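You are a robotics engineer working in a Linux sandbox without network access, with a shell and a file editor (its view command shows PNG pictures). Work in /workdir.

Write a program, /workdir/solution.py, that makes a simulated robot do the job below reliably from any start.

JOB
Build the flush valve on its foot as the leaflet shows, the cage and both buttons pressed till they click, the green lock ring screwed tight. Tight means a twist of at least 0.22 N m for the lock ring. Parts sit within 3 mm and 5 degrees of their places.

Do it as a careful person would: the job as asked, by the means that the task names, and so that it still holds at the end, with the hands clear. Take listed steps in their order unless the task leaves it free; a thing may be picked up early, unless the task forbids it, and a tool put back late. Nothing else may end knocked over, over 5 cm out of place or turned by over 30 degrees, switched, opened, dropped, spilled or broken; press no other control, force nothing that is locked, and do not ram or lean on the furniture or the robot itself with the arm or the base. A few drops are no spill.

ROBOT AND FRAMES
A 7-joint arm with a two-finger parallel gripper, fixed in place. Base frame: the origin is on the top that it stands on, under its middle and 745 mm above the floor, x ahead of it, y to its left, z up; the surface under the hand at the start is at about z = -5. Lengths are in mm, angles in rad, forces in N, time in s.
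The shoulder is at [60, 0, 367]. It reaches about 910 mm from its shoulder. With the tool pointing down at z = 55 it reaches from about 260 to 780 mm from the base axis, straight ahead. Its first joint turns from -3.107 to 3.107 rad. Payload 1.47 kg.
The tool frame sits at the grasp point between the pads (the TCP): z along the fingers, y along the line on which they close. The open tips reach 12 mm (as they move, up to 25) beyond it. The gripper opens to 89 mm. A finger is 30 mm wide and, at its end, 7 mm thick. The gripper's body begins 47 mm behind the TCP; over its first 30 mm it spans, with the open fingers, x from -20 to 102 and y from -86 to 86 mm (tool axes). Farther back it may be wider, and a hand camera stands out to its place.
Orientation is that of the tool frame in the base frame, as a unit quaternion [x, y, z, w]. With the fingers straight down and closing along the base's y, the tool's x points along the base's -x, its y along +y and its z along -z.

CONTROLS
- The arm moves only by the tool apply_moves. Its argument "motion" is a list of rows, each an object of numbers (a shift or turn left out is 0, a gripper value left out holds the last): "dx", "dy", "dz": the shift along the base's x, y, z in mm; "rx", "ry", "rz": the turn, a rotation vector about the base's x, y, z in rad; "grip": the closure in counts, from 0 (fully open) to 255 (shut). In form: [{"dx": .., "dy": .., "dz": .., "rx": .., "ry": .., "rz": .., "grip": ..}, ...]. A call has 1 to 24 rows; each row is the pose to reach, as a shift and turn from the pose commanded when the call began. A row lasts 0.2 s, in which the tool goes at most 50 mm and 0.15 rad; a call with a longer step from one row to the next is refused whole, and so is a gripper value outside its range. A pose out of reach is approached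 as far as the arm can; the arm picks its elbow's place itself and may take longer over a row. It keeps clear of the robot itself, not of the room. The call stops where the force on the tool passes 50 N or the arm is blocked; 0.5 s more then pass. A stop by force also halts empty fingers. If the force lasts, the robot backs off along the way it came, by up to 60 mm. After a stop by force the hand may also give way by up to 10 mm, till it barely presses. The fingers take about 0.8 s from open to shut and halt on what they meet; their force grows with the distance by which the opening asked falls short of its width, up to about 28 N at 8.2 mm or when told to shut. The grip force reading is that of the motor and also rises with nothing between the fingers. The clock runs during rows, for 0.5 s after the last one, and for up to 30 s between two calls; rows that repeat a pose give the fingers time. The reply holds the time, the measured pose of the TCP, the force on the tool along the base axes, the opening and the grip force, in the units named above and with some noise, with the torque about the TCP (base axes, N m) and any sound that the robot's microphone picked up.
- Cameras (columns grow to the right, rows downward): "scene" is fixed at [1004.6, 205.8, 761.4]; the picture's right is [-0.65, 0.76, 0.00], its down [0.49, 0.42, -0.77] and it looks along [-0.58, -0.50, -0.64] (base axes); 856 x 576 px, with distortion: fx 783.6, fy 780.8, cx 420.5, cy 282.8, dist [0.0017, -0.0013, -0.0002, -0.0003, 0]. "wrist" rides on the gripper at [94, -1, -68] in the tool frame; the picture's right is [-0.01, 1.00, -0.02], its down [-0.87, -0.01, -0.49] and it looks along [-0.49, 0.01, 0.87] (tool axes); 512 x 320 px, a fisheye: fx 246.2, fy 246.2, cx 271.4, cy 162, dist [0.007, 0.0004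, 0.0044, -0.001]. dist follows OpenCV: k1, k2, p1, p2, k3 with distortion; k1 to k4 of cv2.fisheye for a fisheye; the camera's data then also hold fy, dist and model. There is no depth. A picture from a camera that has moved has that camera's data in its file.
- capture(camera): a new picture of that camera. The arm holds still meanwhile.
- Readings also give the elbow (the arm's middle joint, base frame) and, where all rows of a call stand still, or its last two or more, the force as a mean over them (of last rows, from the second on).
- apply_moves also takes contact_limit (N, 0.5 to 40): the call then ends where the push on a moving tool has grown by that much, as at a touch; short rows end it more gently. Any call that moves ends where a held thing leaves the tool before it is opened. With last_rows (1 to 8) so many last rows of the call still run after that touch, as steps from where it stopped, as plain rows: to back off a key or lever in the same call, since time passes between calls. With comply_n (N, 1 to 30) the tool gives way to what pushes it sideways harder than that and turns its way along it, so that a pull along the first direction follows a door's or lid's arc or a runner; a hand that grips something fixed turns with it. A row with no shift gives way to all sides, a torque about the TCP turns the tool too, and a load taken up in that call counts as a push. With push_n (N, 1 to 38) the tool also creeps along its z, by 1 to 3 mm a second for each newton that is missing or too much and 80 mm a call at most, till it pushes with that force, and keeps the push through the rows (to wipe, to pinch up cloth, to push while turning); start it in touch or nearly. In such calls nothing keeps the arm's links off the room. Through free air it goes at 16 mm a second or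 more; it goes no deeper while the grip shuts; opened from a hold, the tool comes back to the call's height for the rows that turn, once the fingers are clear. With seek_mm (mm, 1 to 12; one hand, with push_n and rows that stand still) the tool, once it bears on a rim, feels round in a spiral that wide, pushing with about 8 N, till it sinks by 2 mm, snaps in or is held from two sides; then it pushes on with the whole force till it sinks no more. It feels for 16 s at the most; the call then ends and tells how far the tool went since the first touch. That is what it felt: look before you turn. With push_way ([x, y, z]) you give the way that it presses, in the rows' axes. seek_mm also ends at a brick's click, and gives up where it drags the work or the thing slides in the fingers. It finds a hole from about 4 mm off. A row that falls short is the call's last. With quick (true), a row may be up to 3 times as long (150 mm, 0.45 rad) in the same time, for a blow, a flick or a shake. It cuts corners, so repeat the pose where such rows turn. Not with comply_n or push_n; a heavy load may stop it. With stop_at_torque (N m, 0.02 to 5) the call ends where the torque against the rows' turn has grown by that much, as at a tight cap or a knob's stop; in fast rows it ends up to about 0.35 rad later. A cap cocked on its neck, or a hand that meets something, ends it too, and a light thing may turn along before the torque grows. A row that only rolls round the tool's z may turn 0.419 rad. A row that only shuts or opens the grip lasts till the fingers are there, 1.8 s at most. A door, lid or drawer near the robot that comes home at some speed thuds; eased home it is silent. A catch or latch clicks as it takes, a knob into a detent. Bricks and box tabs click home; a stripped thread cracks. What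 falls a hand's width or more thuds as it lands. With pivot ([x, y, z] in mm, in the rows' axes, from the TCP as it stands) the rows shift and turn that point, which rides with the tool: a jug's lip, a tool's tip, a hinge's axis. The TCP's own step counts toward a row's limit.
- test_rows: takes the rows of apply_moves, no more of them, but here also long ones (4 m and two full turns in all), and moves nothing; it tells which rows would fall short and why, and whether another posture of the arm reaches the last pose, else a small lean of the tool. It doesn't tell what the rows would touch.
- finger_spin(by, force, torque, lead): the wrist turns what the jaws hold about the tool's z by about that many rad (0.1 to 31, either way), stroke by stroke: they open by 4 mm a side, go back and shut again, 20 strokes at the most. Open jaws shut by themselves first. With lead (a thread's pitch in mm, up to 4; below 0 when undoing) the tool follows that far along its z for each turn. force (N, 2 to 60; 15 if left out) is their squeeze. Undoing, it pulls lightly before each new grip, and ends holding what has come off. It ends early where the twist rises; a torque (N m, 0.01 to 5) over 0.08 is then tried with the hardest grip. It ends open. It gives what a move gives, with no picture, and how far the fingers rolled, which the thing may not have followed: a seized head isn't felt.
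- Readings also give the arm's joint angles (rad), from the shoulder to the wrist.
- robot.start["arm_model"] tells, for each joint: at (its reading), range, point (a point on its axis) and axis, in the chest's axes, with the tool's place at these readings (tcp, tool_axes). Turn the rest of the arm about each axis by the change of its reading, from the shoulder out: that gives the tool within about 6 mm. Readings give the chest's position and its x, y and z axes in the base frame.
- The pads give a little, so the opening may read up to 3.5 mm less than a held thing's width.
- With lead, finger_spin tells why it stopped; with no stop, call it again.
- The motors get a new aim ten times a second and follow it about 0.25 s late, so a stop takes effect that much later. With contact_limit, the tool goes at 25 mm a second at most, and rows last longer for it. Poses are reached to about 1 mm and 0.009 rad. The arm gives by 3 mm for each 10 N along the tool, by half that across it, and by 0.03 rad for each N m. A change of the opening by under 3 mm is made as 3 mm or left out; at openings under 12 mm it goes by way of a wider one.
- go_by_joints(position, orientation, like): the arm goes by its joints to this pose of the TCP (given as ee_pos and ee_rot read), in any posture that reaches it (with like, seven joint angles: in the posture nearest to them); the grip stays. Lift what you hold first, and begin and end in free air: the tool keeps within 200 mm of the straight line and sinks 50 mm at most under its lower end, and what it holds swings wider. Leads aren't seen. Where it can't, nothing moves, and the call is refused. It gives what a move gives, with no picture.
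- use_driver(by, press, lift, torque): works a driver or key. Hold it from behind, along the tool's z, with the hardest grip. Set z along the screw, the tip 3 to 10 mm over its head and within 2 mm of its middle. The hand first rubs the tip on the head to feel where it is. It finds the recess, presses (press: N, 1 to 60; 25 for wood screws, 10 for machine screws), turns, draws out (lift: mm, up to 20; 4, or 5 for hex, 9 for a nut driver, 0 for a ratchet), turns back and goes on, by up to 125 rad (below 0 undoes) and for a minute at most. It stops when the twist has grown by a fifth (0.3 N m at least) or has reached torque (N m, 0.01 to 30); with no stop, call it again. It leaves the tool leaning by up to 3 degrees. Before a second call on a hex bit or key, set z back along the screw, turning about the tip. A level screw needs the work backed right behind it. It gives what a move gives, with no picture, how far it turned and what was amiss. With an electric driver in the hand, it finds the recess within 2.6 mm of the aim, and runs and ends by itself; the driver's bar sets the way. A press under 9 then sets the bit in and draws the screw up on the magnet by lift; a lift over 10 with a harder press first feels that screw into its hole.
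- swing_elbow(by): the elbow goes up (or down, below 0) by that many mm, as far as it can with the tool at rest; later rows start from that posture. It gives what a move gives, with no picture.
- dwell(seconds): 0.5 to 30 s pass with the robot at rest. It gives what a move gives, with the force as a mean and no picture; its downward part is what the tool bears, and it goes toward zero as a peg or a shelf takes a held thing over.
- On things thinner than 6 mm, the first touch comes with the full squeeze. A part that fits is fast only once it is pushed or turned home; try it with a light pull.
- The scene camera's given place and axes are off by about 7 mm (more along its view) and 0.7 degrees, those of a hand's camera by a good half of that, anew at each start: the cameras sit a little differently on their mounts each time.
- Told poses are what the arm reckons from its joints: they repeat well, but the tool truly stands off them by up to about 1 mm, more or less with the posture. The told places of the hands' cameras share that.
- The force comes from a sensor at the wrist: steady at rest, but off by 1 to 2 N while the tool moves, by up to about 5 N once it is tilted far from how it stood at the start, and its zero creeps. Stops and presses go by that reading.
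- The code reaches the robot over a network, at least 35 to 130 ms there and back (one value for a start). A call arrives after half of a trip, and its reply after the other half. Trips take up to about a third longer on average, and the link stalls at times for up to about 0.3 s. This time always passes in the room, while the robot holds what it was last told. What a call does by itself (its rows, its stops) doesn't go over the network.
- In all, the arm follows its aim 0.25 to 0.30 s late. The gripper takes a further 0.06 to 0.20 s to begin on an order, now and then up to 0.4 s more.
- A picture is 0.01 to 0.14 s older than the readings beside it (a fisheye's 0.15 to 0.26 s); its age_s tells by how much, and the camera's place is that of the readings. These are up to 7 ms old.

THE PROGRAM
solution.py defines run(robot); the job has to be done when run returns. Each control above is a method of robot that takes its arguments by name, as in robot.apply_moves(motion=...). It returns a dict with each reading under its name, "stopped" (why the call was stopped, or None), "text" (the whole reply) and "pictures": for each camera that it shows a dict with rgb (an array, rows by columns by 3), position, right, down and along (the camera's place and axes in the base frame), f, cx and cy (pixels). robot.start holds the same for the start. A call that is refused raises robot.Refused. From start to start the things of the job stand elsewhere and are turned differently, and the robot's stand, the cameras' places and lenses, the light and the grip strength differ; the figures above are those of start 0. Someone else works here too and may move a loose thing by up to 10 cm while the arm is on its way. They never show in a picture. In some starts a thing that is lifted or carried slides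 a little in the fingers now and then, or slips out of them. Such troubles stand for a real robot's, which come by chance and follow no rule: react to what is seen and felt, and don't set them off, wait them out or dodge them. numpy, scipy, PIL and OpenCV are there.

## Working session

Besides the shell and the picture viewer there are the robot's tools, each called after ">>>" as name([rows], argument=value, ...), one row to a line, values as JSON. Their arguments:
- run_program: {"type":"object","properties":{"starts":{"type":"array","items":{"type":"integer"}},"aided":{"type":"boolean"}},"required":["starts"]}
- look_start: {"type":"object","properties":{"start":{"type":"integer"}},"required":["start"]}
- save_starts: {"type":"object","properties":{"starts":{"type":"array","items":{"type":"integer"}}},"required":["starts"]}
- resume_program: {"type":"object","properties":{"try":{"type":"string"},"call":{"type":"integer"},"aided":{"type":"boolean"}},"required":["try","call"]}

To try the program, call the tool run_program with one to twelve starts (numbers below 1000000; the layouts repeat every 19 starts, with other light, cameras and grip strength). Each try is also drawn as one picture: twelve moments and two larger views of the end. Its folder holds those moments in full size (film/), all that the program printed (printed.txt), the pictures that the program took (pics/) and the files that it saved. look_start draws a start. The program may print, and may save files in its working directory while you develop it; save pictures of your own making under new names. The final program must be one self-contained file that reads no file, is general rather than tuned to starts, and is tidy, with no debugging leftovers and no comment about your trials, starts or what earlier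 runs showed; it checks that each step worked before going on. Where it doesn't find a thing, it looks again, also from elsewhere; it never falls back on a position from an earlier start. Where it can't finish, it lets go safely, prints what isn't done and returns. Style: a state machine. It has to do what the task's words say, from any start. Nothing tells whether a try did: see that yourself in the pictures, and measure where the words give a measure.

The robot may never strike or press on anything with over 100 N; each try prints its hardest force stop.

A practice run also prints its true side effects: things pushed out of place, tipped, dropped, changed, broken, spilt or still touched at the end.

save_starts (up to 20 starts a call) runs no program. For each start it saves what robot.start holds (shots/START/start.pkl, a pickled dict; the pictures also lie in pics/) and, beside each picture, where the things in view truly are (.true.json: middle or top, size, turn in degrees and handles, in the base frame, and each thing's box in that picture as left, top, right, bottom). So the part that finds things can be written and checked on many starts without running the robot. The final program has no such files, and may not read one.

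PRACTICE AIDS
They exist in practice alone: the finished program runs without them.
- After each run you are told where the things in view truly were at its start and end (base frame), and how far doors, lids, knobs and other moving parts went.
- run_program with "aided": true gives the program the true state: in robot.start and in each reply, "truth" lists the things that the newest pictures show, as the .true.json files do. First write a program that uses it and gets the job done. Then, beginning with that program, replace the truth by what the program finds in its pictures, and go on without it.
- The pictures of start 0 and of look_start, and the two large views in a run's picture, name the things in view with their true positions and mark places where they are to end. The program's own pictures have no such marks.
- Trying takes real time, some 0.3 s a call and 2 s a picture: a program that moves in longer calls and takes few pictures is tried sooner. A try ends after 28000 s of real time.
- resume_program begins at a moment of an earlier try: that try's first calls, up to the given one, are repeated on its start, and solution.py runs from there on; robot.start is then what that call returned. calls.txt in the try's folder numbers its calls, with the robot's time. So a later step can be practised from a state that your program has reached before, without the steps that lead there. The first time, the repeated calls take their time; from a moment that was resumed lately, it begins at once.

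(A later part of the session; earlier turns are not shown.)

```bash
cd /workdir && cat src/00_head.txt src/10_geometry.py src/25_parts.py src/27_body.py
```

```text
"""Builds the flush valve on its foot: seal, tube, float, cage, bracket, lock ring and buttons.

The parts are found by fitting their shapes to the pictures of both cameras. Each one is taken
(stood up or fetched nearer first, where that is needed), looked at in the fingers, lowered to
its seat by touch, pressed or screwed home, and checked. Job, at the end, is the state machine.
"""
import contextlib
import functools
import itertools
import re
from collections import Counter, namedtuple

import cv2
import numpy as np
from numpy.linalg import inv, norm
from scipy.optimize import least_squares
from scipy.spatial.transform import Rotation

# ---------------------------------------------------------------- geometry

UP = np.array([0.0, 0.0, 1.0])


def unit(v):
    v = np.asarray(v, float)
    return v / (norm(v, axis=-1, keepdims=True) + 1e-12)


def rot(vector):
    return cv2.Rodrigues(np.asarray(vector, float))[0]


def rotvec(matrix):
    return Rotation.from_matrix(matrix).as_rotvec()


def pose(position=(0, 0, 0), axes=None):
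    frame = np.eye(4)
    frame[:3, 3] = position
    if axes is not None:
        frame[:3, :3] = axes
    return frame


def apply(frame, points):
    return np.asarray(points, float) @ frame[:3, :3].T + frame[:3, 3]


def shifted(frame, shift):
    return pose(shift) @ frame


def twist(step):
    """The frame made by a shift (first three numbers) and a turn (last three)."""
    return pose(step[:3], rot(step[3:]))


def spin(angle):
    return pose(axes=rot(UP * angle))


def level(angle):
    return np.array([np.cos(angle), np.sin(angle), 0.0])


def heading(vector):
    return np.arctan2(vector[1], vector[0])


def wrap(angle):
    return (angle + np.pi) % (2 * np.pi) - np.pi


def circle(count):
    return np.arange(count) * 2 * np.pi / count


def between(a, b, share):
    """The frame that share of the way from a to b."""
    turn = rotvec(b[:3, :3] @ a[:3, :3].T)
    return pose(a[:3, 3] + share * (b[:3, 3] - a[:3, 3]), rot(share * turn) @ a[:3, :3])


def apart(a, b):
    """Distance and angle between two frames."""
    return norm(a[:3, 3] - b[:3, 3]), norm(rotvec(b[:3, :3] @ a[:3, :3].T))


def turn_onto(a, b):
    """The least rotation that takes direction a to direction b."""
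    axis = np.cross(a, b)
    return rot(unit(axis) * np.arctan2(norm(axis), np.dot(a, b)))


def first(pair):
    return pair[0]


def ramp(value, low, high):
    return np.clip((value - low) / (high - low), 0, 1)


# A part's origin is in its underside; z is its axis and x points to its notch, rib or sockets.
SOCKETS = {"full flush button": (44.0, -11.5), "half flush button": (44.0, 11.5)}
NOTCH = Shape(Block("grey", (30, 38.2), (3.6, 6.5), (24, 34.2)),
              Block("grey", (30, 38.2), (-6.5, -3.6), (24, 34.2)))
PIN_TOP = 71.6
SHAPES = {
    "foot": Shape(
        Block("wood", (-58, 58), (-61.8, 61.8), (0, 18)), *NOTCH.solids,
        Round("grey", 38.7, 18, 24, 24), Round("grey", 24.3, 24, 32, 20.2),
        Round("black", 24, 18, 24), Round("grey", 5.1, 24, 70.7),
        *[Round("grey", 3.7, 17, 18.3, at=(x, y)) for x in (-49.5, 49.5) for y in (-53.4, 53.4)]),
    "valve seal": Shape(Round("red", 24, 0, 2.6, 5.5), Round("red", 8.8, 2.6, 15, 5.5)),
    "overflow tube": Shape(
        Round("white", 22, 0.5, 3, 9.3), Round("white", 14, 3, 104, 9.3),
        Round("white", 18, 26, 28.5)),
    "float": Shape(Round("blue", 24, 1, 27, 14.7)),
    "valve cage": Shape(
        Round("grey", 28.8, 0, 11.7, 25.7), Round("grey", 29, 37.9, 79.3, 26),
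        Round("grey", 28.5, 76, 79, 16), Round("grey", 18.5, 79.3, 108, 14.9),
        Block("yellow", (28, 35.4), (-2.5, 2.5), (0, 89)),
        *[Block("grey", (26, 28), (-7.3, 7.3), (11.7, 37.9), spin(a)) for a in circle(4)]),
    "button bracket": Shape(
        Round("black", 27, 0, 8, 19.7), Block("black", (23, 48), (-15, 15), (0, 7.9)),
        *[Round("black", 8.1, 0, 12.5, at=at) for at in SOCKETS.values()],
        Round("white", 8.2, 12.5, 20, 5.8, SOCKETS["full flush button"]),
        Round("green", 8.2, 12.5, 20, 5.8, SOCKETS["half flush button"])),
    "lock ring": Shape(Round("green", 24.5, 0.3, 23.5, 19.6)),
    "full flush button": Shape(Round("white", 4, 0.3, 52.2), Round("white", 10.9, 52.2, 63)),
    "half flush button": Shape(Round("green", 4, 0.3, 52.2), Round("green", 7.8, 52.2, 63.2)),
    "button stand": Shape(
        Block("wood", (-50, 50), (-24, 24), (0, 26)),
        *[Round("hole", 5, 25, 26.3, at=(x, 0)) for x in (-25, 25)]),
}
PAGE = pose(axes=rot([0, -np.pi / 6, 0]))
SHAPES["leaflet"] = Shape(Block("white", (-1.5, 0), (-210, 210), (0, 306), PAGE),
                          Block("white", (-193, -1), (-210, 210), (0, 1)))
# The coloured patches of the leaflet's drawings: colour, place across and up the page.
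PRINT = [("red", -55, 261), ("red", -80, 202), ("blue", 107, 261), ("blue", 81, 215),
         ("green", -55, 129), ("green", 81, 100), ("green", -81, 72)]
WALL = Shape(Block("grey", (-400, -215), (-900, 900), (0, 1200)))
PEDESTAL = Shape(
    Block("black", (-140, 141), (-131, 221), (74, 100)), Round("grey", 117, -10, 74),
    Round("white", 64, 100, 430, at=(60, 0)), Round("black", 40, 100, 1200, at=(-100, 170)))


def lying(height, rise):
    """A part with its origin at that height and its axis rising by that angle toward +x."""
    return pose(height * UP, rot([0, np.pi / 2 - rise, 0]))


# How a thing is looked for: its colour, the radius of a patch of it, and its ways to rest.
Look = namedtuple("Look", "colour size rests")
STANDING = np.eye(4)
LOOKS = {
    "foot": Look("grey", 36, [STANDING]),
    "valve seal": Look("red", 22, [STANDING, lying(15, -np.pi / 2)]),
    "float": Look("blue", 24, [STANDING, lying(24, 0)]),
    "lock ring": Look("green", 26, [STANDING, lying(25, 0)]),
    "valve cage": Look("grey", 36, [lying(29, 0), STANDING]),
    "overflow tube": Look("white", 22, [STANDING, lying(22, -0.08)]),
    "button bracket": Look("black", 28, [STANDING, lying(12.9, -1.76)]),
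    "half flush button": Look("green", 14, [lying(4, 0.08)]),
    "full flush button": Look("white", 14, [lying(4, 0.135)]),
    "button stand": Look("hole", 7, [STANDING]),
}
KEYED = ("foot", "valve cage", "button bracket", "button stand")
CLICKING = ("valve cage", *SOCKETS)

# Where a part goes, in the leaflet's order: the height of its underside when it is home, how far
# it slides down to get there, how near to home it has passed every rim, and the push to seat it.
Seat = namedtuple("Seat", "home travel slack push")
SEATS = {
    "valve seal": Seat(32, 40, 1.5, 35),
    "overflow tube": Seat(35.5, 37, 5, 12),
    "float": Seat(64.5, 76, 5, 10),
    "valve cage": Seat(24, 116, 4.5, 12),
    "button bracket": Seat(104, 36, 4.5, 10),
    "lock ring": Seat(113.5, 27, 9.5, 10),
    "half flush button": Seat(109, 15, 4, 10),
    "full flush button": Seat(109, 15, 4, 10),
}


def upright(frame):
    return frame[2, 2] > 0.8


# --------------------------------------------------------- the robot's body

WIDE = 88.9
EYE = np.array([94.0, 0.0, -68.0])
SHOULDER = np.array([60.0, 0.0, 367.0])


def tip_length(opening):
    """How far the finger tips stand beyond the TCP."""
    return float(np.interp(opening, [0, 19, 33, 47, 61, 75, WIDE],
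                           [24.8, 25.6, 25.0, 23.5, 21.1, 17.6, 12.4]))


def hand_shape(opening):
    half, tip = opening / 2, tip_length(opening)
    fingers = [Block("black", x, y, z, spin(side)) for side in (0, np.pi) for x, y, z in (
        ((-16, 16), (half, half + 7), (tip - 42, tip)),
        ((-10, 10), (half + 7, half + 15), (tip - 50, tip - 7)),
        ((-15, 15), (half / 2 + 4, half + 24), (-50, tip - 42)))]
    return Shape(*fingers)


@functools.lru_cache(None)
def hand_balls(opening):
    """Balls (x, y, z, radius in the tool frame) that stand for the fingers and for the rest."""
    half, tip = opening / 2, tip_length(opening)
    finger = [(x, half + 3.5, tip - z, 3.5) for x in (-12.5, -4, 4, 12.5) for z in (3.5, 13, 25, 38)]
    finger += [(x, half + 8, tip - z, 7) for x in (-3, 3) for z in (14, 28, 42)]
    finger += [(0, half + 16, tip - 56, 14), (0, half + 30, tip - 75, 18)]
    finger += [(0, y, -68, 21) for y in (10, 32)]
    rest = [(0, 22, -92, 38), (0, 14, -125, 44), (42, 10, -98, 28), (0, 0, -165, 46),
            (0, 0, -205, 48), (0, 0, -250, 55)]
    finger, rest = (np.r_[balls, np.multiply(balls, (1, -1, 1, 1))] for balls in (finger, rest))
    return finger, np.r_[rest * (-1, 1, 1, 1), [(94, 0, -82, 31), (62, 0, -108, 22)]]


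def rod(start, end, radius):
    frame = pose(start, turn_onto(UP, unit(end - start + 1e-3)))
    return Shape(Round("white", radius, -0.8 * radius, norm(end - start) + 0.8 * radius)), frame


class Kinematics:
    def __init__(self, start):
        model = start["arm_model"]
        chest = np.array(start["chest position"], float)
        self.rest = np.array(model["at"])
        self.low, self.high = np.array(model["range"]).T
        self.points, self.axes = chest + model["point"], unit(model["axis"])
        self.tool = pose(chest + model["tcp"], np.array(model["tool_axes"]).T)
        self.skew = [np.cross(np.eye(3), axis) for axis in self.axes]

    def forward(self, joints):
        """Tool frames, joint points and joint axes for rows of joint angles."""
        joints = np.atleast_2d(joints)
        frames = np.tile(np.eye(4), (len(joints), 1, 1))
        turn, shift, points, axes = frames[:, :3, :3], frames[:, :3, 3], [], []
        for j, skew in enumerate(self.skew):
            points.append(turn @ self.points[j] + shift)
            axes.append(turn @ self.axes[j])
            angle = (joints[:, j] - self.rest[j])[:, None, None]
            turn = turn @ (np.eye(3) + np.sin(angle) * skew + (1 - np.cos(angle)) * (skew @ skew))
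            shift = points[-1] - turn @ self.points[j]
        frames[:, :3, :3], frames[:, :3, 3] = turn, shift
        return frames @ self.tool, np.stack(points, 1), np.stack(axes, 1)

    def inverse(self, frames, seed=None):
        """Joint angles for these tool frames, and whether each is reached."""
        frames = np.reshape(frames, (-1, 4, 4))
        joints = np.zeros((len(frames), 7)) + ([0, 0.2, 0, 1.9, 0, 1.1, 0] if seed is None else seed)
        if seed is None:
            joints[:, 0] = heading((frames[:, :3, 3] - 200 * frames[:, :3, 2] - SHOULDER).T)
            local = self.forward(joints)[0][:, :3, :2].transpose(0, 2, 1) @ frames[:, :3, :2]
            joints[:, 6] = np.arctan2(local[:, 1, 0] - local[:, 0, 1], local[:, 0, 0] + local[:, 1, 1])
        ease = np.array([1, 1, 0.3, 1, 1, 1, 1])
        busy = np.ones(len(frames), bool)
        for _ in range(40):
            tools, points, axes = self.forward(joints[busy])
            miss = np.c_[(frames[busy, :3, 3] - tools[:, :3, 3]) / 300,
                         rotvec(frames[busy, :3, :3] @ tools[:, :3, :3].transpose(0, 2, 1))]
            slopes = np.dstack([np.cross(axes, tools[:, None, :3, 3] - points) / 300, axes])
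            slopes *= ease[:, None]
            damped = slopes.transpose(0, 2, 1) @ slopes + 1e-3 * np.eye(6)
            step = ease * (slopes @ np.linalg.solve(damped, miss[..., None]))[..., 0]
            joints[busy] += step / np.maximum(1, abs(step).max(1, keepdims=True) / 0.4)
            joints[:, 6] = wrap(joints[:, 6])
            joints[:, :6] = joints[:, :6].clip(self.low[:6], self.high[:6])
            busy[busy] = norm(miss, axis=1) > 5e-4
            if not busy.any():
                break
        return joints, ~busy

    @staticmethod
    def strain(joints):
        """How awkward each posture is: near a joint's end, folded up or stretched out."""
        return (8 * ramp(abs(joints[:, 6]), 2.3, 2.95) ** 3 + 99 * (abs(joints[:, 6]) > 2.92)
                + 3 * ramp(-joints[:, 3], -0.85, -0.45) ** 2 + 8 * ramp(joints[:, 3], 2.8, 3.15) ** 2
                + 3 * ramp(abs(joints[:, 4]), 0.9, 2.6) ** 2 + 3 * ramp(joints[:, 5], 2.0, 2.9) ** 2)

    def balls(self, joints):
        """Balls around the wrist, the forearm and the elbow, and those around the upper arm."""
        _, points, axes = self.forward(joints)
        fore = [points[:, 4] - back * axes[:, 4] for back in range(0, 360, 50)] + [points[:, 3]]
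        upper = [points[:, 1] + up * axes[:, 2] for up in range(0, 300, 50)]
        return np.stack(fore, 1), np.stack(upper, 1)

    def silhouette(self, joints):
        """Generous stand-ins for the arm, to blank it out of the scene picture."""
        (tool,), (p,), (a,) = self.forward(joints)
        hand = Shape(Block("white", (-62, 42), (-60, 60), (-160, -40)),
                     Block("black", (-24, 24), (-95, 95), (-90, 32)),
                     Block("black", (30, 120), (-22, 22), (-130, -55)))
        return [rod(p[1], p[2], 85), rod(p[1] - 45 * a[1], p[1] + 60 * a[1], 75),
                rod(p[3] - 60 * a[3], p[3] + 60 * a[3], 70), rod(p[4] - 300 * a[4], p[4], 70),
                rod(p[5], p[6] - 105 * a[6], 65), rod(p[6] - 105 * a[6], p[6], 52), (hand, tool)]
```

```bash
cd /workdir && cat src/50_arm.py src/60_plan.py
```

```text
# --------------------------------------------------------------------- arm

class Trouble(Exception):
    """A step did not go as it should."""


class Arm:
    """The robot's controls, in frames and millimetres."""

    def __init__(self, robot):
        self.robot, self.kinematics = robot, Kinematics(robot.start)
        self.mounts = {"scene": Mount(), "wrist": Mount()}
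        self.clicked = False
        self.read(robot.start)
        self.aim = self.tool

    def read(self, reply):
        self.tool = pose(reply["ee_pos"], Rotation.from_quat(reply["ee_rot"]).as_matrix())
        self.joints, self.force = np.array(reply["joint angles"]), np.array(reply["ft_force"])
        self.opening, self.stopped = reply["opening"], reply["stopped"]
        self.clicked |= bool(re.search("heard:.*(snap|click)", reply["text"]))

    def call(self, control, **arguments):
        try:
            self.read(getattr(self.robot, control)(**arguments))
        except self.robot.Refused as refusal:
            raise Trouble(f"{control} was refused: {refusal}") from refusal
        self.aim = self.tool
        if "left the tool" in (self.stopped or ""):
            raise Trouble("the part slipped out of the fingers")

    def run_rows(self, frames, **options):
        """Rows count from the commanded pose, which is kept track of in aim."""
        self.call("apply_moves", motion=self.rows(frames), **options)
        if not self.stopped and apart(self.tool, frames[-1])[0] < 3:
            self.aim = between(frames[-1], self.tool, 0.3)

    def view(self, camera):
        picture = self.robot.capture(camera=camera)["pictures"][camera]
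        if camera == "wrist":
            hiders = [(hand_shape(self.opening), self.tool)]
        else:
            hiders = self.kinematics.silhouette(self.joints)
        return View(picture, self.mounts[camera], hiders + [(PEDESTAL, np.eye(4))])

    def rows(self, frames):
        steps = [np.r_[frame[:3, 3] - self.aim[:3, 3], rotvec(frame[:3, :3] @ self.aim[:3, :3].T)]
                 for frame in frames]
        return [dict(zip(("dx", "dy", "dz", "rx", "ry", "rz"), step.tolist())) for step in steps]

    def paced(self, frames, pace):
        """Frames along this way, at most pace mm apart, that start and end gently."""
        frames = [self.aim, *frames]
        lengths = [max(np.divide(apart(a, b), (pace, 0.11))) for a, b in zip(frames, frames[1:])]
        marks = np.r_[0, np.cumsum(lengths)] + 1e-6 * np.arange(len(frames))
        count = int(marks[-1]) + (3 if pace * marks[-1] > 8 else 1)
        speeds = np.minimum(np.minimum(np.arange(count), np.arange(count)[::-1]) + 1, 3)
        places = np.interp(marks[-1] * speeds.cumsum() / speeds.sum(), marks, range(len(frames)))
        legs = np.minimum(places.astype(int), len(frames) - 2)
        return [between(frames[i], frames[i + 1], place - i) for i, place in zip(legs, places)]

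    def follow(self, frames, pace=40):
        """Go through free air along these frames."""
        way = self.paced(frames, pace) + [frames[-1]]
        for start in range(0, len(way), 20):
            rows = way[start:start + 20]
            self.run_rows(rows)
            if not self.stopped and 2.5 < apart(self.tool, rows[-1])[0] < 15:
                self.run_rows(self.paced(rows[-1:], 10))
            distance, angle = apart(self.tool, rows[-1])
            if self.stopped or distance > 6 or angle > 0.035:
                raise Trouble(self.stopped or "the arm fell short")

    def feel(self, frame, limit, pace=4):
        """Go straight toward frame until something is touched; tells whether it was."""
        for _ in range(8):
            way = self.paced([frame], pace)
            self.run_rows(way[:24], contact_limit=limit)
            if self.stopped or len(way) <= 24:
                break
        return bool(self.stopped)

    def seek(self, force):
        """Feel for the hole under a part that is in touch, and push the part in."""
        self.call("apply_moves", motion=[{}] * 3, push_n=force, seek_mm=4, push_way=[0, 0, -1])
        if not self.stopped and self.force[2] > 3:
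            self.push(2)

    def push(self, force):
        """Press down. The way leans inward because the arm yields outward under a load."""
        way = unit(-UP - 0.18 * level(heading(self.tool[:3, 3] - SHOULDER)))
        self.call("apply_moves", motion=[{}] * 8, push_n=force, push_way=way.tolist())

    def repose(self, tool):
        """Go to a tool frame in the posture that the planner reckons with."""
        self.call("go_by_joints", position=tool[:3, 3].tolist(),
                  orientation=Rotation.from_matrix(tool[:3, :3]).as_quat().tolist(),
                  like=self.kinematics.inverse(tool)[0][0].tolist())

    def grip(self, opening):
        counts = np.interp(opening, [0, 8, 18.7, 36.9, 54, 71.8, WIDE], [255, 230, 200, 150, 100, 50, 0])
        aim = self.aim
        self.call("apply_moves", motion=[{"grip": round(counts)}])
        self.aim = self.tool if self.stopped else aim


# ---------------------------------------------------------------- planning

# How a part is held: where on its axis, its width there, and how far the pads reach below that.
HOLDS_STANDING = {
    "valve seal": (10, 17.8, 6.2), "overflow tube": (91, 28, 13), "float": (21, 48, 7),
    "valve cage": (96, 37, 14), "button bracket": (4.5, 54, 3.4), "lock ring": (18, 49, 7),
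    "full flush button": (58, 21.8, 7), "half flush button": (58, 15.6, 7)}
HOLDS_LYING = {
    "valve cage": [(60, 58, 16), (99, 37, 10)], "overflow tube": [(70, 28, 12)],
    "float": [(26, 48, 16)], "lock ring": [(23.5, 49, 16)],
    "full flush button": [(57.6, 21.8, 10.5)], "half flush button": [(57.7, 15.6, 7.8)]}
HOLDS_UPTURNED = {"valve seal": (1.3, 48, 9), "button bracket": (4, 54, 6)}
HOVER = 20
FETCH_COST = 9
TOO_DEAR = 60

# A grasp serves to "mount" a part, to "stand" it up, to "turn" it over, or only to "fetch" it
# to a handier spot.
Grasp = namedtuple("Grasp", "tool width opening use cost place")


def pointing(across, lean):
    """Tool axes that close along across and lean about it."""
    along = rot(across * lean) @ unit(across * across[2] - UP)
    return np.c_[np.cross(across, along), across, along]


def pinch(point, across, lean, width, drop):
    """The tool frame that holds point with the pads' lowest corner drop mm below it."""
    axes, sine, cosine = pointing(across, lean), abs(np.sin(lean)), np.cos(lean)
    aside = max(0, 15 - drop / (sine + cosine)) * ramp(sine, 0, 0.3)
    depth = (drop - (15 - aside) * sine) / cosine
    return pose(point - axes @ [-np.sign(axes[2, 0]) * aside, 0, tip_length(width) - depth], axes)


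def standing_grasps(name, place, play):
    height, width, drop = HOLDS_STANDING[name]
    turns, leans = circle(24), np.arange(-4, 5) * 0.2
    if name in KEYED:
        turns = turns[abs(np.cos(turns)) < (0.55 if name == "button bracket" else 0.75)]
    for turn, lean in itertools.product(turns, leans):
        tool = pinch(height * UP, level(turn), lean, width, drop)
        use = "mount" if abs(lean) <= (0 if name in KEYED else 0.45) else "fetch"
        rib_hidden = name == "valve cage" and tool[0, 0] < 0
        yield Grasp(place @ tool, width, width + play, use, 4 * abs(lean) + 1.5 * rib_hidden, place)
    if name == "button bracket":
        for turn, lean in itertools.product(circle(2), leans):
            tool = pinch(np.array([44, 0, 16]), level(turn), lean, 16.4, 6.5)
            yield Grasp(place @ tool, 16.4, 16.4 + play, "fetch", 3 + abs(lean), place)


def lying_grasps(name, place, play):
    axis = place[:3, 2]
    side, floor = unit(np.cross(UP, axis)), apply(place, SHAPES[name].points)[:, 2].min() + 0.7
    for flip, lean, roll, (rank, (height, width, drop)) in itertools.product(
            (1, -1), np.arange(-7, 8) * 0.125, np.arange(-3, 4) * 0.2, enumerate(HOLDS_LYING[name])):
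        point, opening = apply(place, height * UP), width + play
        drop = min(drop, (point[2] - floor - (opening / 2 + 7) * abs(np.sin(roll))) / np.cos(roll))
        if drop > 3:
            tool = pinch(point, flip * rot(axis * roll) @ side, flip * lean, width, drop)
            cost = 1.5 * rank + 4 * abs(roll) + max(0, 7 - drop)
            if lean > 0.2:
                use = "mount" if name in SOCKETS else "stand"
                yield Grasp(tool, width, opening, use, cost + 3 * abs(lean - 0.65), place)
            yield Grasp(tool, width, opening, "fetch", cost + abs(lean), place)


def stem_grasps(place, play):
    """Rough grasps of a lying button by its stem. Fingers that meet it askew turn it square."""
    middle, side = apply(place, 32 * UP), unit(np.cross(UP, place[:3, 2]))
    for flip, lean, skew in itertools.product((1, -1), np.arange(-4, 5) * 0.22, np.arange(-3, 4) * 0.26):
        tool = pinch(middle, flip * rot(UP * skew) @ side, lean, 8, middle[2] - place[2, 3] + 3)
        yield Grasp(tool, 8, 8 + play + 24 * abs(skew), "fetch", 1 + 6 * skew ** 2 + abs(lean),
                    pose(middle) @ spin(skew) @ pose(-middle) @ place)


def endwise_grasps(name, place, play):
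    """Rough grasps from end to end, for a part whose sides cannot be got at."""
    shape, index = SHAPES[name], 0 if name == "button bracket" else 2
    middle, width = apply(place, shape.middle), (shape.high - shape.low)[index]
    drop = min(12, middle[2] - apply(place, shape.points)[:, 2].min() - 1)
    if width + play < WIDE and abs(place[2, index]) < 0.6:
        for turn, lean, aside in itertools.product(circle(2), np.arange(-4, 5) * 0.22, (0, -8, 8)):
            tool = pinch(middle, level(heading(place[:3, index]) + turn), lean, width, drop)
            tool = shifted(tool, aside * level(heading(tool[:3, 0])))
            if abs(apply(inv(tool), middle)[0]) < 12:
                yield Grasp(tool, width, width + play, "fetch", 1 + abs(lean) + abs(aside) / 8, place)


def upturned_grasps(name, place, play):
    height, width, drop = HOLDS_UPTURNED[name]
    for turn, lean in itertools.product(circle(2 if name in KEYED else 24), np.arange(-12, 13) * 0.1):
        across = place[:3, :3] @ level(np.pi / 2 + turn)
        tool = pinch(apply(place, height * UP), across, lean, width, drop)
        if abs(lean) > 0.3 and abs(across[2]) < 0.15:
            yield Grasp(tool, width, width + play, "turn", 0, place)
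        yield Grasp(tool, width, width + play, "fetch", abs(lean) + 3 * abs(across[2]), place)


def grasps(name, place):
    """All ways to take hold of a part that rests at place, with ample and with little play."""
    for play, cost in ((18, 0), (8, 2.5)):
        if upright(place):
            ways = standing_grasps(name, place, play)
        elif name in HOLDS_UPTURNED:
            ways = upturned_grasps(name, place, play)
        else:
            ways = lying_grasps(name, place, play)
        by_stem = stem_grasps(place, play) if name in SOCKETS and not upright(place) else []
        for grasp in (*ways, *by_stem, *endwise_grasps(name, place, play)):
            yield grasp._replace(cost=grasp.cost + cost)


def laid(name, grasp):
    """How the part is to meet the table, with its middle over the origin. One that is turned
    over is set on its edge, a little past the point of balance."""
    shape, axes, axis = SHAPES[name], grasp.place[:3, :3], grasp.place[:3, 2]
    if grasp.use == "turn":
        target = rot(1.85 * unit(np.cross(grasp.tool[:3, 2], -UP))) @ -UP
    else:
        rests = [STANDING] if grasp.use == "stand" else LOOKS[name].rests
        rise = min((rest[2, 2] for rest in rests), key=lambda rise: abs(rise - axis[2]))
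        target = np.sqrt(1 - min(1, rise ** 2)) * level(heading(axis)) + rise * UP
    axes = turn_onto(axis, target) @ axes
    return pose(-axes @ shape.middle * (1, 1, 0) - (shape.points @ axes[2]).min() * UP, axes)


def backed_off(tools, share=1.0):
    """The tool frames from which these are approached."""
    return pose(15 * UP) @ tools @ pose(-55 * share * UP)


class Planner:
    """Chooses grasps, places and ways that the arm reaches without touching anything."""

    def __init__(self, arm, world):
        self.arm, self.world, self.kinematics = arm, world, arm.kinematics
        self.failures = []
        self.set_downs = Counter()

    def gaps(self, tools, joints, opening, left_out=(), load=None, floor=0.0):
        """The least clearance of the arm, the hand and its load (points in the tool frame)."""
        fingers, rest = hand_balls(round(opening))
        if load is not None:
            fingers = np.r_[fingers, np.c_[load, np.zeros(len(load))]]
        hand = np.r_[fingers, rest]
        fore, upper = self.kinematics.balls(joints)
        centres = hand[:, :3] @ tools[:, :3, :3].transpose(0, 2, 1) + tools[:, None, :3, 3]
        body = centres[:, len(fingers):, None]
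        folded = np.minimum((norm(body - upper[:, None], axis=3).min(2) - rest[:, 3]).min(1) - 60,
                            norm(body[:, -2] - fore, axis=2).min(1) - 80)
        centres, radii = np.hstack([centres, fore]), np.r_[hand[:, 3], [62] * fore.shape[1]]
        heights = centres[..., 2] - radii - self.world.table
        low = heights[:, :len(fingers)].min(1) - floor
        return np.min([self.world.gap(centres, radii, left_out), folded,
                       (PEDESTAL.distance(np.eye(4), centres) - radii).min(1),
                       heights[:, len(fingers):].min(1) + 4, np.where(low < -0.3, 4 * low, 60)], 0)

    def prices(self, stages, opening, left_out=(), origin=None):
        """The cost of each of several moves, given as stages of tool frames."""
        joints, strain, least = None, 0, 60
        for tools in stages:
            joints, reached = self.kinematics.inverse(tools, joints)
            strain = np.maximum(strain, self.kinematics.strain(joints) + 100 * ~reached)
            least = np.minimum(least, self.gaps(tools, joints, opening, left_out))
        cost = strain + 4 * ramp(-least, -14, 0) ** 2 + 5 * np.maximum(-least, 0)
        for failed in self.failures:
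            cost += 8 * ((norm(stages[0][:, :3, 3] - failed[:3, 3], axis=1) < 20)
                         & (norm(stages[0][:, :3, :3] - failed[:3, :3], axis=(1, 2)) < 0.45))
        origin = self.arm.tool if origin is None else origin
        turned = norm(stages[-1][:, :3, :3] - origin[:3, :3], axis=(1, 2))
        travel = abs(joints - self.kinematics.inverse(origin)[0]).sum(1)
        return cost + 0.15 * travel + ramp(turned, 0.1, 0.25)

    def cheapest(self, tools, opening):
        """The handiest of these tool frames, or None."""
        cost = self.prices([np.array(tools)], opening)
        return tools[cost.argmin()] if cost.min() < 12 else None

    def goal(self, name, grasp, grip, origin):
        """The cost and the frame of the best place for a part that sits at grip in the tool."""
        if grasp.use == "mount":
            places = [self.world.seat(name) @ spin(a) for a in circle(1 if name in KEYED else 24)]
            extra, rise = 0, SEATS[name].travel + HOVER
        else:
            spots, costs = self.world.free_spots(name, origin[:3, 3])
            places = [pose(spot) @ spin(a) @ laid(name, grasp) for spot in spots for a in circle(12)]
            extra, rise = np.repeat(costs, 12), 45
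        tools = np.array(places) @ inv(grip)
        cost = extra + self.prices([tools, pose(rise / 2 * UP) @ tools, pose(rise * UP) @ tools,
                                    backed_off(tools)], grasp.width + 10, [name], origin)
        return cost.min(), places[cost.argmin()]

    def priced(self, name, options):
        """The grasps with the cost of getting at them added, the cheapest first."""
        result = []
        for opening in {grasp.opening for grasp in options}:
            group = [grasp for grasp in options if grasp.opening == opening]
            tools = np.array([grasp.tool for grasp in group])
            costs = self.prices([tools, backed_off(tools, 0.4), backed_off(tools)], opening, [name])
            for grasp, cost in zip(group, costs):
                shape, place = SHAPES[name], grasp.place
                if cost < TOO_DEAR and name in KEYED:
                    balls = hand_balls(round(grasp.width))[0]
                    depth = balls[:, 3] - shape.distance(place, apply(grasp.tool, balls[:, :3]))
                    cost += 4 * max(0, depth.max() - 0.6)
                if not upright(place) and grasp.use != "fetch":
                    sight = unit(apply(place, shape.middle) - apply(grasp.tool, EYE))
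                    cost += 2 * ramp(abs(sight @ place[:3, 2]), 0.85, 0.95)
                result.append(grasp._replace(cost=grasp.cost + cost))
        return sorted(result, key=lambda grasp: grasp.cost)

    def grasp(self, name):
        """The best grasp for bringing this part a step nearer to its seat."""
        def onward(grasp):
            grip = inv(grasp.tool) @ grasp.place
            key = grasp.use, *grip[:3, 2].round(2), *(grip[:3, 0] * (name in KEYED)).round(1)
            if key not in known and len(known) < 40:
                known[key] = self.goal(name, grasp, grip, grasp.tool)[0]
            return known.get(key, TOO_DEAR)

        options = sorted(grasps(name, self.world.places[name]), key=lambda grasp: grasp.cost)
        direct = [grasp for grasp in options if grasp.use != "fetch"]
        best, lowest, extra, known = None, TOO_DEAR, 0, {}
        for group in (direct, [grasp for grasp in options if grasp.use == "fetch"]):
            for grasp in self.priced(name, [grasp for grasp in group if grasp.cost + extra < lowest]):
                if grasp.cost + extra + 1.5 < lowest and grasp.cost + extra + onward(grasp) < lowest:
                    best, lowest = grasp, grasp.cost + extra + onward(grasp)
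            if lowest < FETCH_COST or group is not direct:
                break
            known.clear()
            extra = FETCH_COST * (1 + min(2, self.set_downs[name, "fetch"])) + min([15, *map(onward, direct[:6])])
        if best is None:
            raise Trouble(f"no way to take the {name}")
        log("grasp", name, best.use, best.width, "cost", best.cost, lowest, "play", best.opening - best.width, "z", best.tool[:3, 2], "x", best.tool[:3, 0])  #DBG
        return best

    def way(self, goal, load=None):
        """Tool frames of a clear way to goal, no higher than it has to be."""
        arm, kinematics = self.arm, self.kinematics
        (last,), (reached,) = kinematics.inverse(goal)
        if not reached:
            raise Trouble("a pose is out of reach")
        best = -np.inf, None
        for height in (0, 110, 160, 210, 260, 320, 400):
            stops = [arm.joints]
            for frame, joints in ((arm.tool, arm.joints), (goal, last)):
                raised = shifted(frame, max(0, height - frame[2, 3]) * UP)
                stops.append(kinematics.inverse(raised, joints)[0][0])
            stops.append(last)
            joints = np.concatenate([np.linspace(a, b, 2 + int(abs(b - a).max() / 0.025))
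                                     for a, b in zip(stops, stops[1:])])
            tools = kinematics.forward(joints)[0]
            gaps = self.gaps(tools, joints, arm.opening, load=load, floor=32)
            travel = np.r_[0, np.cumsum(abs(np.diff(joints, axis=0)).max(1))]
            needed = np.minimum(gaps[0] - 2 + 40 * travel, gaps[-1] - 2 + 40 * (travel[-1] - travel))
            spare = (gaps - np.minimum(needed, 15)).min()
            if spare > best[0]:
                best = spare, [*tools[1:-1], goal]
            if spare >= 0:
                break
        log("way", height, "spare", best[0], "q", last)  #DBG
        if best[0] < -13:
            raise Trouble("no clear way")
        return best[1]
```

```bash
cd /workdir && cat src/70_job.py
```

```text
# ------------------------------------------------------------------- the job

PATIENCE = 15
TWIST = 0.35


class Job:
    """The state machine: each state is a method that returns the next one."""

    def __init__(self, robot):
        self.arm, self.world = Arm(robot), World()
        self.planner = Planner(self.arm, self.world)
        self.to_do = list(SEATS)
        self.troubles = Counter()
        self.calibrated = False
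        self.grasp = None       # how the part is taken
        self.grip = None        # the held part's frame in the tool
        self.goal = None        # where the held part is going
        self.fumbles = 0        # troubles since it was taken

    def run(self):
        state = self.find_foot
        state = vars(self).pop("first", state)  #DBG
        while state:
            log("==", state.__name__, self.to_do[:1], self)  #DBG
            try:
                state = state()
            except (Trouble, ArithmeticError, LookupError, ValueError, cv2.error) as trouble:
                print(f"{state.__name__}: {trouble}")
                log("TROUBLE", state.__name__, self.to_do[:1], trouble, "" if isinstance(trouble, Trouble) else "\n" + __import__("traceback").format_exc())  #DBG
                self.troubles[len(self.to_do)] += 1
                if state == self.withdraw:
                    break
                state = self.recover if self.troubles[len(self.to_do)] < PATIENCE else self.withdraw
        print("Not done: " + ", ".join(self.to_do) if self.to_do else "The flush valve is built.")

    # ---- helpers

    @property
    def part(self):
        return self.to_do[0]

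    @property
    def loose(self):
        """The things whose places have to be watched."""
        return [name for name in LOOKS
                if name in self.to_do or name == "button stand" or not self.calibrated]

    @property
    def short(self):
        """How far the held part is above its goal."""
        return (self.arm.tool @ self.grip - self.goal)[2, 3]

    def travel(self, tool):
        if self.grip is None:
            self.arm.follow(self.planner.way(tool))
        else:
            load = apply(self.grip, SHAPES[self.part].points[::3])
            self.arm.follow(self.planner.way(tool, load), 25)

    def overlook(self):
        world = self.world
        world.overview = self.arm.view("scene")
        if "leaflet" not in world.places:
            world.find_leaflet(world.overview)
        world.track(world.overview, self.loose)
        world.discover(world.overview, self.loose)

    def look_down(self):
        world, view = self.world, self.arm.view("wrist")
        world.track(view, self.loose, self.part)
        if self.calibrated and self.part not in world.places:
            height = world.height_over_seat(view, self.part, 0.5)
            if height is not None:
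                world.put(self.part, shifted(world.seat(self.part), height * UP), 1)
        world.discover(view, self.loose)

    def viewpoint(self, point, distance, leans=(0, 0.4, -0.4), turns=circle(12)):
        """A handy tool frame from which the wrist camera sees that point, or None."""
        tools = [pose(point, pointing(level(turn), lean)) @ pose([-25, 0, -distance])
                 for turn in turns for lean in leans]
        return self.planner.cheapest(tools, self.arm.opening)

    def lookout(self, turn, lean=0.0):
        """A tool frame high above everything, turned that far aside from the foot."""
        ahead = heading(self.world.places["foot"][:3, 3] - SHOULDER) if "foot" in self.world.places else 0
        angle = np.clip(ahead + turn, -1.9, 1.6)
        return pose(SHOULDER + (340 + 250 * lean) * level(angle), pointing(level(angle - np.pi / 2), lean))

    def look_around(self, *names):
        """Look with both cameras from several places, until these things are found."""
        world = self.world
        tools = [self.lookout(*at) for at in itertools.product((0.9, 0, -0.9, -1.6, 1.6), (0, 0.7))]
        if self.calibrated and names[0] not in world.places:
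            middle = world.seat(names[0])[:3, 3]
            tools[1:1] = [self.viewpoint(middle, 150, turns=side + np.array([-0.5, 0, 0.5]))
                          for side in circle(3)]
        for tool in tools:
            if tool is not None and not world.places.keys() >= set(names):
                with contextlib.suppress(Trouble):
                    self.travel(tool)
                self.overlook()
                self.look_down()
        if names[0] not in world.places:
            world.refuted.clear()
            raise Trouble(f"the {names[0]} is nowhere to be seen")

    def check_hold(self):
        opening, grasp = self.arm.opening, self.grasp
        if opening < 3 or not (grasp.use == "fetch" or grasp.width - 7 < opening < grasp.width + 8):
            raise Trouble(f"the {self.part} is not in the fingers as planned")

    def let_go(self):
        arm = self.arm
        self.grip = None
        if arm.opening > 3:
            arm.grip(arm.opening + 10)
        arm.follow([backed_off(arm.tool, 0), backed_off(arm.tool)], 20)

    # ---- states

    def find_foot(self):
        """Rise clear of everything, take up the arm's plain posture and find the foot."""
        arm = self.arm
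        self.overlook()
        arm.follow([shifted(arm.tool, max(0, 390 - arm.tool[2, 3]) * UP)])
        arm.repose(shifted(self.lookout(0), 25 * UP))
        self.look_around("foot", "leaflet")
        return self.calibrate

    def calibrate(self):
        """Measure the foot, the table's height and both cameras' mounts."""
        arm, world, views = self.arm, self.world, []
        world.doubt = dict.fromkeys(world.places, 20)
        outward = heading(world.places["foot"][:3, 3] - SHOULDER) - np.pi / 2
        for distance, turn, lean in ((190, 0, 0), (105, -1.7, 0), (105, -0.8, 0.4), (105, 1.7, 0),
                                     (105, 0.8, 0.4), (105, 0, -0.35), (85, 0, 0)):
            tool = self.viewpoint(apply(world.places["foot"], 30 * UP), distance, [lean],
                                  outward + turn + np.array([-0.3, 0, 0.3]))
            if tool is not None:
                self.travel(tool)
                views.append(arm.view("wrist"))
                world.centre_foot(views)
                world.align(world.overview)
        if len(views) < 3 or world.fit_foot(views, 4) < 0.4:
            world.refute("foot")
            arm.mounts = {camera: Mount() for camera in arm.mounts}
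            raise Trouble("the foot is not where it seemed to be")
        tool = pose(apply(world.places["foot"], (PIN_TOP + tip_length(0)) * UP),
                    pointing(level(outward), 0))
        self.travel(shifted(tool, 20 * UP))
        arm.grip(0)
        if not arm.feel(shifted(tool, -8 * UP), 3, 1.5):
            raise Trouble("the foot's pin is not where it seemed to be")
        log("pin", arm.tool[:3, 3] - tool[:3, 3])  #DBG
        world.set_table(world.table + arm.tool[2, 3] - tool[2, 3])
        arm.follow([shifted(tool, 40 * UP)])
        world.fit_foot(views, 0)
        self.calibrated = True
        for view in views:
            world.track(view, self.loose)
        world.align(world.overview)
        log("scene", arm.mounts["scene"].error * [1, 1, 1, 57, 57, 57])  #DBG
        return self.locate

    def locate(self):
        self.grasp = None
        self.overlook()
        self.look_around(self.part)
        return self.approach

    def approach(self):
        """Hover over the part until a close look confirms the planned grasp."""
        arm, world = self.arm, self.world
        self.grasp = self.planner.grasp(self.part)
        for _ in range(4):
            self.travel(backed_off(self.grasp.tool))
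            arm.grip(self.grasp.opening)
            self.look_down()
            if self.part not in world.places:
                raise Trouble(f"the {self.part} is no longer there")
            self.grasp = self.planner.grasp(self.part)
            distance, angle = apart(arm.tool, backed_off(self.grasp.tool))
            if distance < 12 and angle < 0.2 and world.doubt[self.part] < 2:
                return self.pick
        raise Trouble(f"the {self.part} cannot be made out")

    def pick(self):
        arm, world, grasp = self.arm, self.world, self.grasp
        arm.follow([backed_off(grasp.tool)])
        arm.grip(grasp.opening)
        if arm.feel(backed_off(grasp.tool, 0), 6) or arm.feel(grasp.tool, 6):
            if apart(arm.tool, grasp.tool)[0] > 3:
                raise Trouble("the fingers met something")
            arm.follow([shifted(arm.tool, 0.7 * UP)])
        likeness, _ = match(arm.view("wrist"), SHAPES[self.part], [world.places[self.part]], 3)
        log("last look", likeness)  #DBG
        if likeness < 0.3 and self.troubles[len(self.to_do)] < 3:
            raise Trouble(f"the {self.part} has moved")
        arm.grip(0)
        self.check_hold()
        del world.places[self.part]
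        self.grip, self.fumbles = inv(arm.tool) @ grasp.place, 0
        log("picked", arm.opening, self.grip[:3, 3], self.grip[:3, 2])  #DBG
        if world.over_seat(self.part, grasp.place):
            self.goal = world.seat(self.part)
            return self.insert
        arm.clicked = False
        arm.follow([backed_off(grasp.tool, 0), backed_off(grasp.tool)], 20)
        return self.carry

    def carry(self):
        """Bring the part over its goal, and see there how it sits in the fingers."""
        arm, mounting = self.arm, self.grasp.use == "mount"
        rise = (SEATS[self.part].travel + HOVER if mounting else 45) * UP
        for _ in range(3):
            self.check_hold()
            cost, self.goal = self.planner.goal(self.part, self.grasp, self.grip, arm.tool)
            if cost > TOO_DEAR:
                raise Trouble(f"the {self.part} cannot be placed as it is held")
            self.travel(shifted(self.goal @ inv(self.grip), rise))
            narrowed = min(1, arm.opening / self.grasp.width) if self.part == "valve seal" else 1
            squash = inv(self.grip) @ np.diag([1, narrowed, 1, 1]) @ self.grip
            fit = find_in_hand(arm.view("wrist"), self.part, arm.tool, arm.tool @ self.grip @ squash,
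                               0.03 if self.fumbles else 0.25)
            if fit.support > 0.3:
                self.grip = inv(arm.tool) @ fit.frame @ inv(squash)
            elif mounting:
                raise Trouble(f"the {self.part} cannot be made out in the fingers")
            distance, angle = apart(arm.tool, shifted(self.goal @ inv(self.grip), rise))
            if distance < 10 and angle < 0.15:
                arm.follow([shifted(self.goal @ inv(self.grip), rise - 8 * UP)])
                return self.insert if mounting else self.set_down
        raise Trouble(f"the {self.part} keeps sliding")

    def set_down(self):
        arm = self.arm
        arm.feel(shifted(self.goal @ inv(self.grip), -10 * UP), 3, 3)
        log("down", self.short)  #DBG
        if self.grasp.use != "turn":
            self.world.put(self.part, self.goal, 4)
        self.let_go()
        self.look_down()
        self.planner.set_downs[self.part, self.grasp.use] += 1
        if self.planner.set_downs[self.part, self.grasp.use] > 4:
            raise Trouble(f"the {self.part} does not stay as it is put")
        return self.locate

    def insert(self):
        """Lower the part to its seat, feeling for the way past each rim that it meets."""
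        arm, seat = self.arm, SEATS[self.part]
        turns = [0.04, -0.04, 0.09, -0.09, 0] if self.part in KEYED else []
        stuck_at = np.inf
        for _ in range(16):
            before = self.short
            arm.feel(shifted(arm.aim, -(before + 5) * UP), 5, 3)
            log("feel", (arm.tool @ self.grip - self.goal)[:3, 3])  #DBG
            if self.short < seat.slack or arm.clicked:
                break
            if self.short < before - 2:
                continue
            if turns and self.short < 13:
                tool = self.goal @ spin(turns.pop(0)) @ inv(self.grip)
                arm.follow([shifted(arm.tool, 3 * UP), shifted(tool, (self.short + 1.5) * UP)])
            elif self.short < stuck_at - 1:
                stuck_at = self.short
                arm.seek(seat.push)
                log("seek", (arm.tool @ self.grip - self.goal)[:3, 3])  #DBG
            else:
                break
        self.check_hold()
        if not (arm.clicked or -3.3 < self.short < seat.slack + 1.5):
            raise Trouble(f"the {self.part} does not go in")
        if self.part in SOCKETS and not arm.clicked:
            return self.touch_button
        return {"valve cage": self.press, "lock ring": self.screw}.get(self.part, self.verify)

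    def touch_button(self):
        """Leave the button standing in its socket and set the shut finger tips on its head."""
        arm = self.arm
        self.let_go()
        self.world.put(self.part, shifted(self.goal, 2 * UP), 1)
        top = self.world.seat(self.part) @ pose((64 + tip_length(0)) * UP)
        tools = [pose(top[:3, 3], pointing(level(heading(top[:3, 1]) + half + turn), 0))
                 for half in circle(2) for turn in (0, -0.5, 0.5)]
        tool = tools[self.planner.prices([np.array(tools)], 0, [self.part]).argmin()]
        arm.grip(0)
        self.travel(shifted(tool, 22 * UP))
        if not arm.feel(shifted(tool, -4 * UP), 3, 3):
            raise Trouble(f"the {self.part} does not stand in its socket")
        log("touch", (arm.tool - tool)[:3, 3])  #DBG
        return self.press

    def press(self):
        arm = self.arm
        for force in (15, 28, 38):
            if not arm.clicked:
                arm.push(force)
        arm.push(2)
        if not arm.clicked:
            raise Trouble(f"the {self.part} does not click")
        return self.verify

    def screw(self):
        """Take the ring afresh, from straight above and clear of the sockets, and tighten it."""
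        arm, width = self.arm, self.grasp.width
        tool = pose(apply(self.goal, (np.clip(self.short, 0, 6) + 14 + tip_length(width)) * UP),
                    pointing(level(heading(arm.tool[:3, 1])), 0))
        self.grip = None
        arm.grip(width + 10)
        arm.follow([shifted(arm.tool, 4 * UP), shifted(tool, 4 * UP), tool], 10)
        for _ in range(4):
            arm.call("finger_spin", by=31, force=20, torque=TWIST, lead=2)
            log("spin", (arm.tool - tool)[:3, 3], arm.stopped)  #DBG
            if arm.stopped:
                break
        if "torque asked" not in (arm.stopped or ""):
            raise Trouble("the lock ring has not come tight")
        return self.verify

    def verify(self):
        """Let go and see that the part sits on its seat."""
        arm, world = self.arm, self.world
        self.let_go()
        height = world.height_over_seat(arm.view("wrist"), self.part, 0.25)
        if not (arm.clicked if self.part in CLICKING else height is not None and abs(height) < 3):
            raise Trouble(f"the {self.part} is not on its seat")
        arm.clicked = False
        world.put(self.part, self.goal, 0.5)
        if self.to_do.pop(0) == "lock ring":
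            return self.gauge_sockets
        return self.locate if self.to_do else self.withdraw

    def gauge_sockets(self):
        """The bracket turns a little as the ring is tightened: see where it has ended."""
        world, name, views = self.world, "button bracket", []
        place = world.places[name]
        for side in (-1, 1):
            turns = heading(place[:3, 1]) + np.pi + side * np.array([0.3, 0.7, 1.1, 1.5])
            tool = self.viewpoint(apply(place, (30, 0, 20)), 80, turns=turns)
            if tool is not None:
                self.travel(tool)
                views.append(self.arm.view("wrist"))
        fit = Fit(SHAPES[name], place, views, [0.5, 0.5, 0.1, 0, 0, 0.05], others=world.others(name))
        refine([fit])
        log("sockets", len(views), fit.support, fit.moved * [1, 1, 1, 57, 57, 57])  #DBG
        if fit.support > 0.25:
            world.put(name, fit.frame, 0.5)
        return self.locate

    def recover(self):
        """Try again with a held part, then put it back; with none, look for it anew."""
        arm, world = self.arm, self.world
        arm.call("dwell", seconds=1.5)
        if self.grip is None:
            if self.grasp:
                self.planner.failures.append(self.grasp.tool)
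        elif arm.opening > 3:
            self.fumbles += 1
            if self.fumbles > 1:
                self.grasp = self.grasp._replace(use="fetch")
            if self.fumbles < 4:
                part, seat = arm.tool @ self.grip, world.seat(self.part)
                rise = SEATS[self.part].travel + HOVER - (part - seat)[2, 3]
                arm.follow([shifted(arm.tool, (rise if world.over_seat(self.part, part) else 15) * UP)], 8)
                return self.carry
            arm.feel(shifted(arm.tool, (world.table - arm.tool[2, 3]) * UP), 3)
        self.let_go()
        self.look_down()
        return self.locate if self.calibrated else self.find_foot

    def withdraw(self):
        """Put down whatever is held and take the hand away from the work."""
        arm = self.arm
        if self.grip is not None and arm.opening > 3:
            arm.feel(shifted(arm.tool, (self.world.table - arm.tool[2, 3]) * UP), 3)
        if self.to_do:
            self.let_go()
        self.travel(self.lookout(0))


def run(robot):
    Job(robot).run()
```

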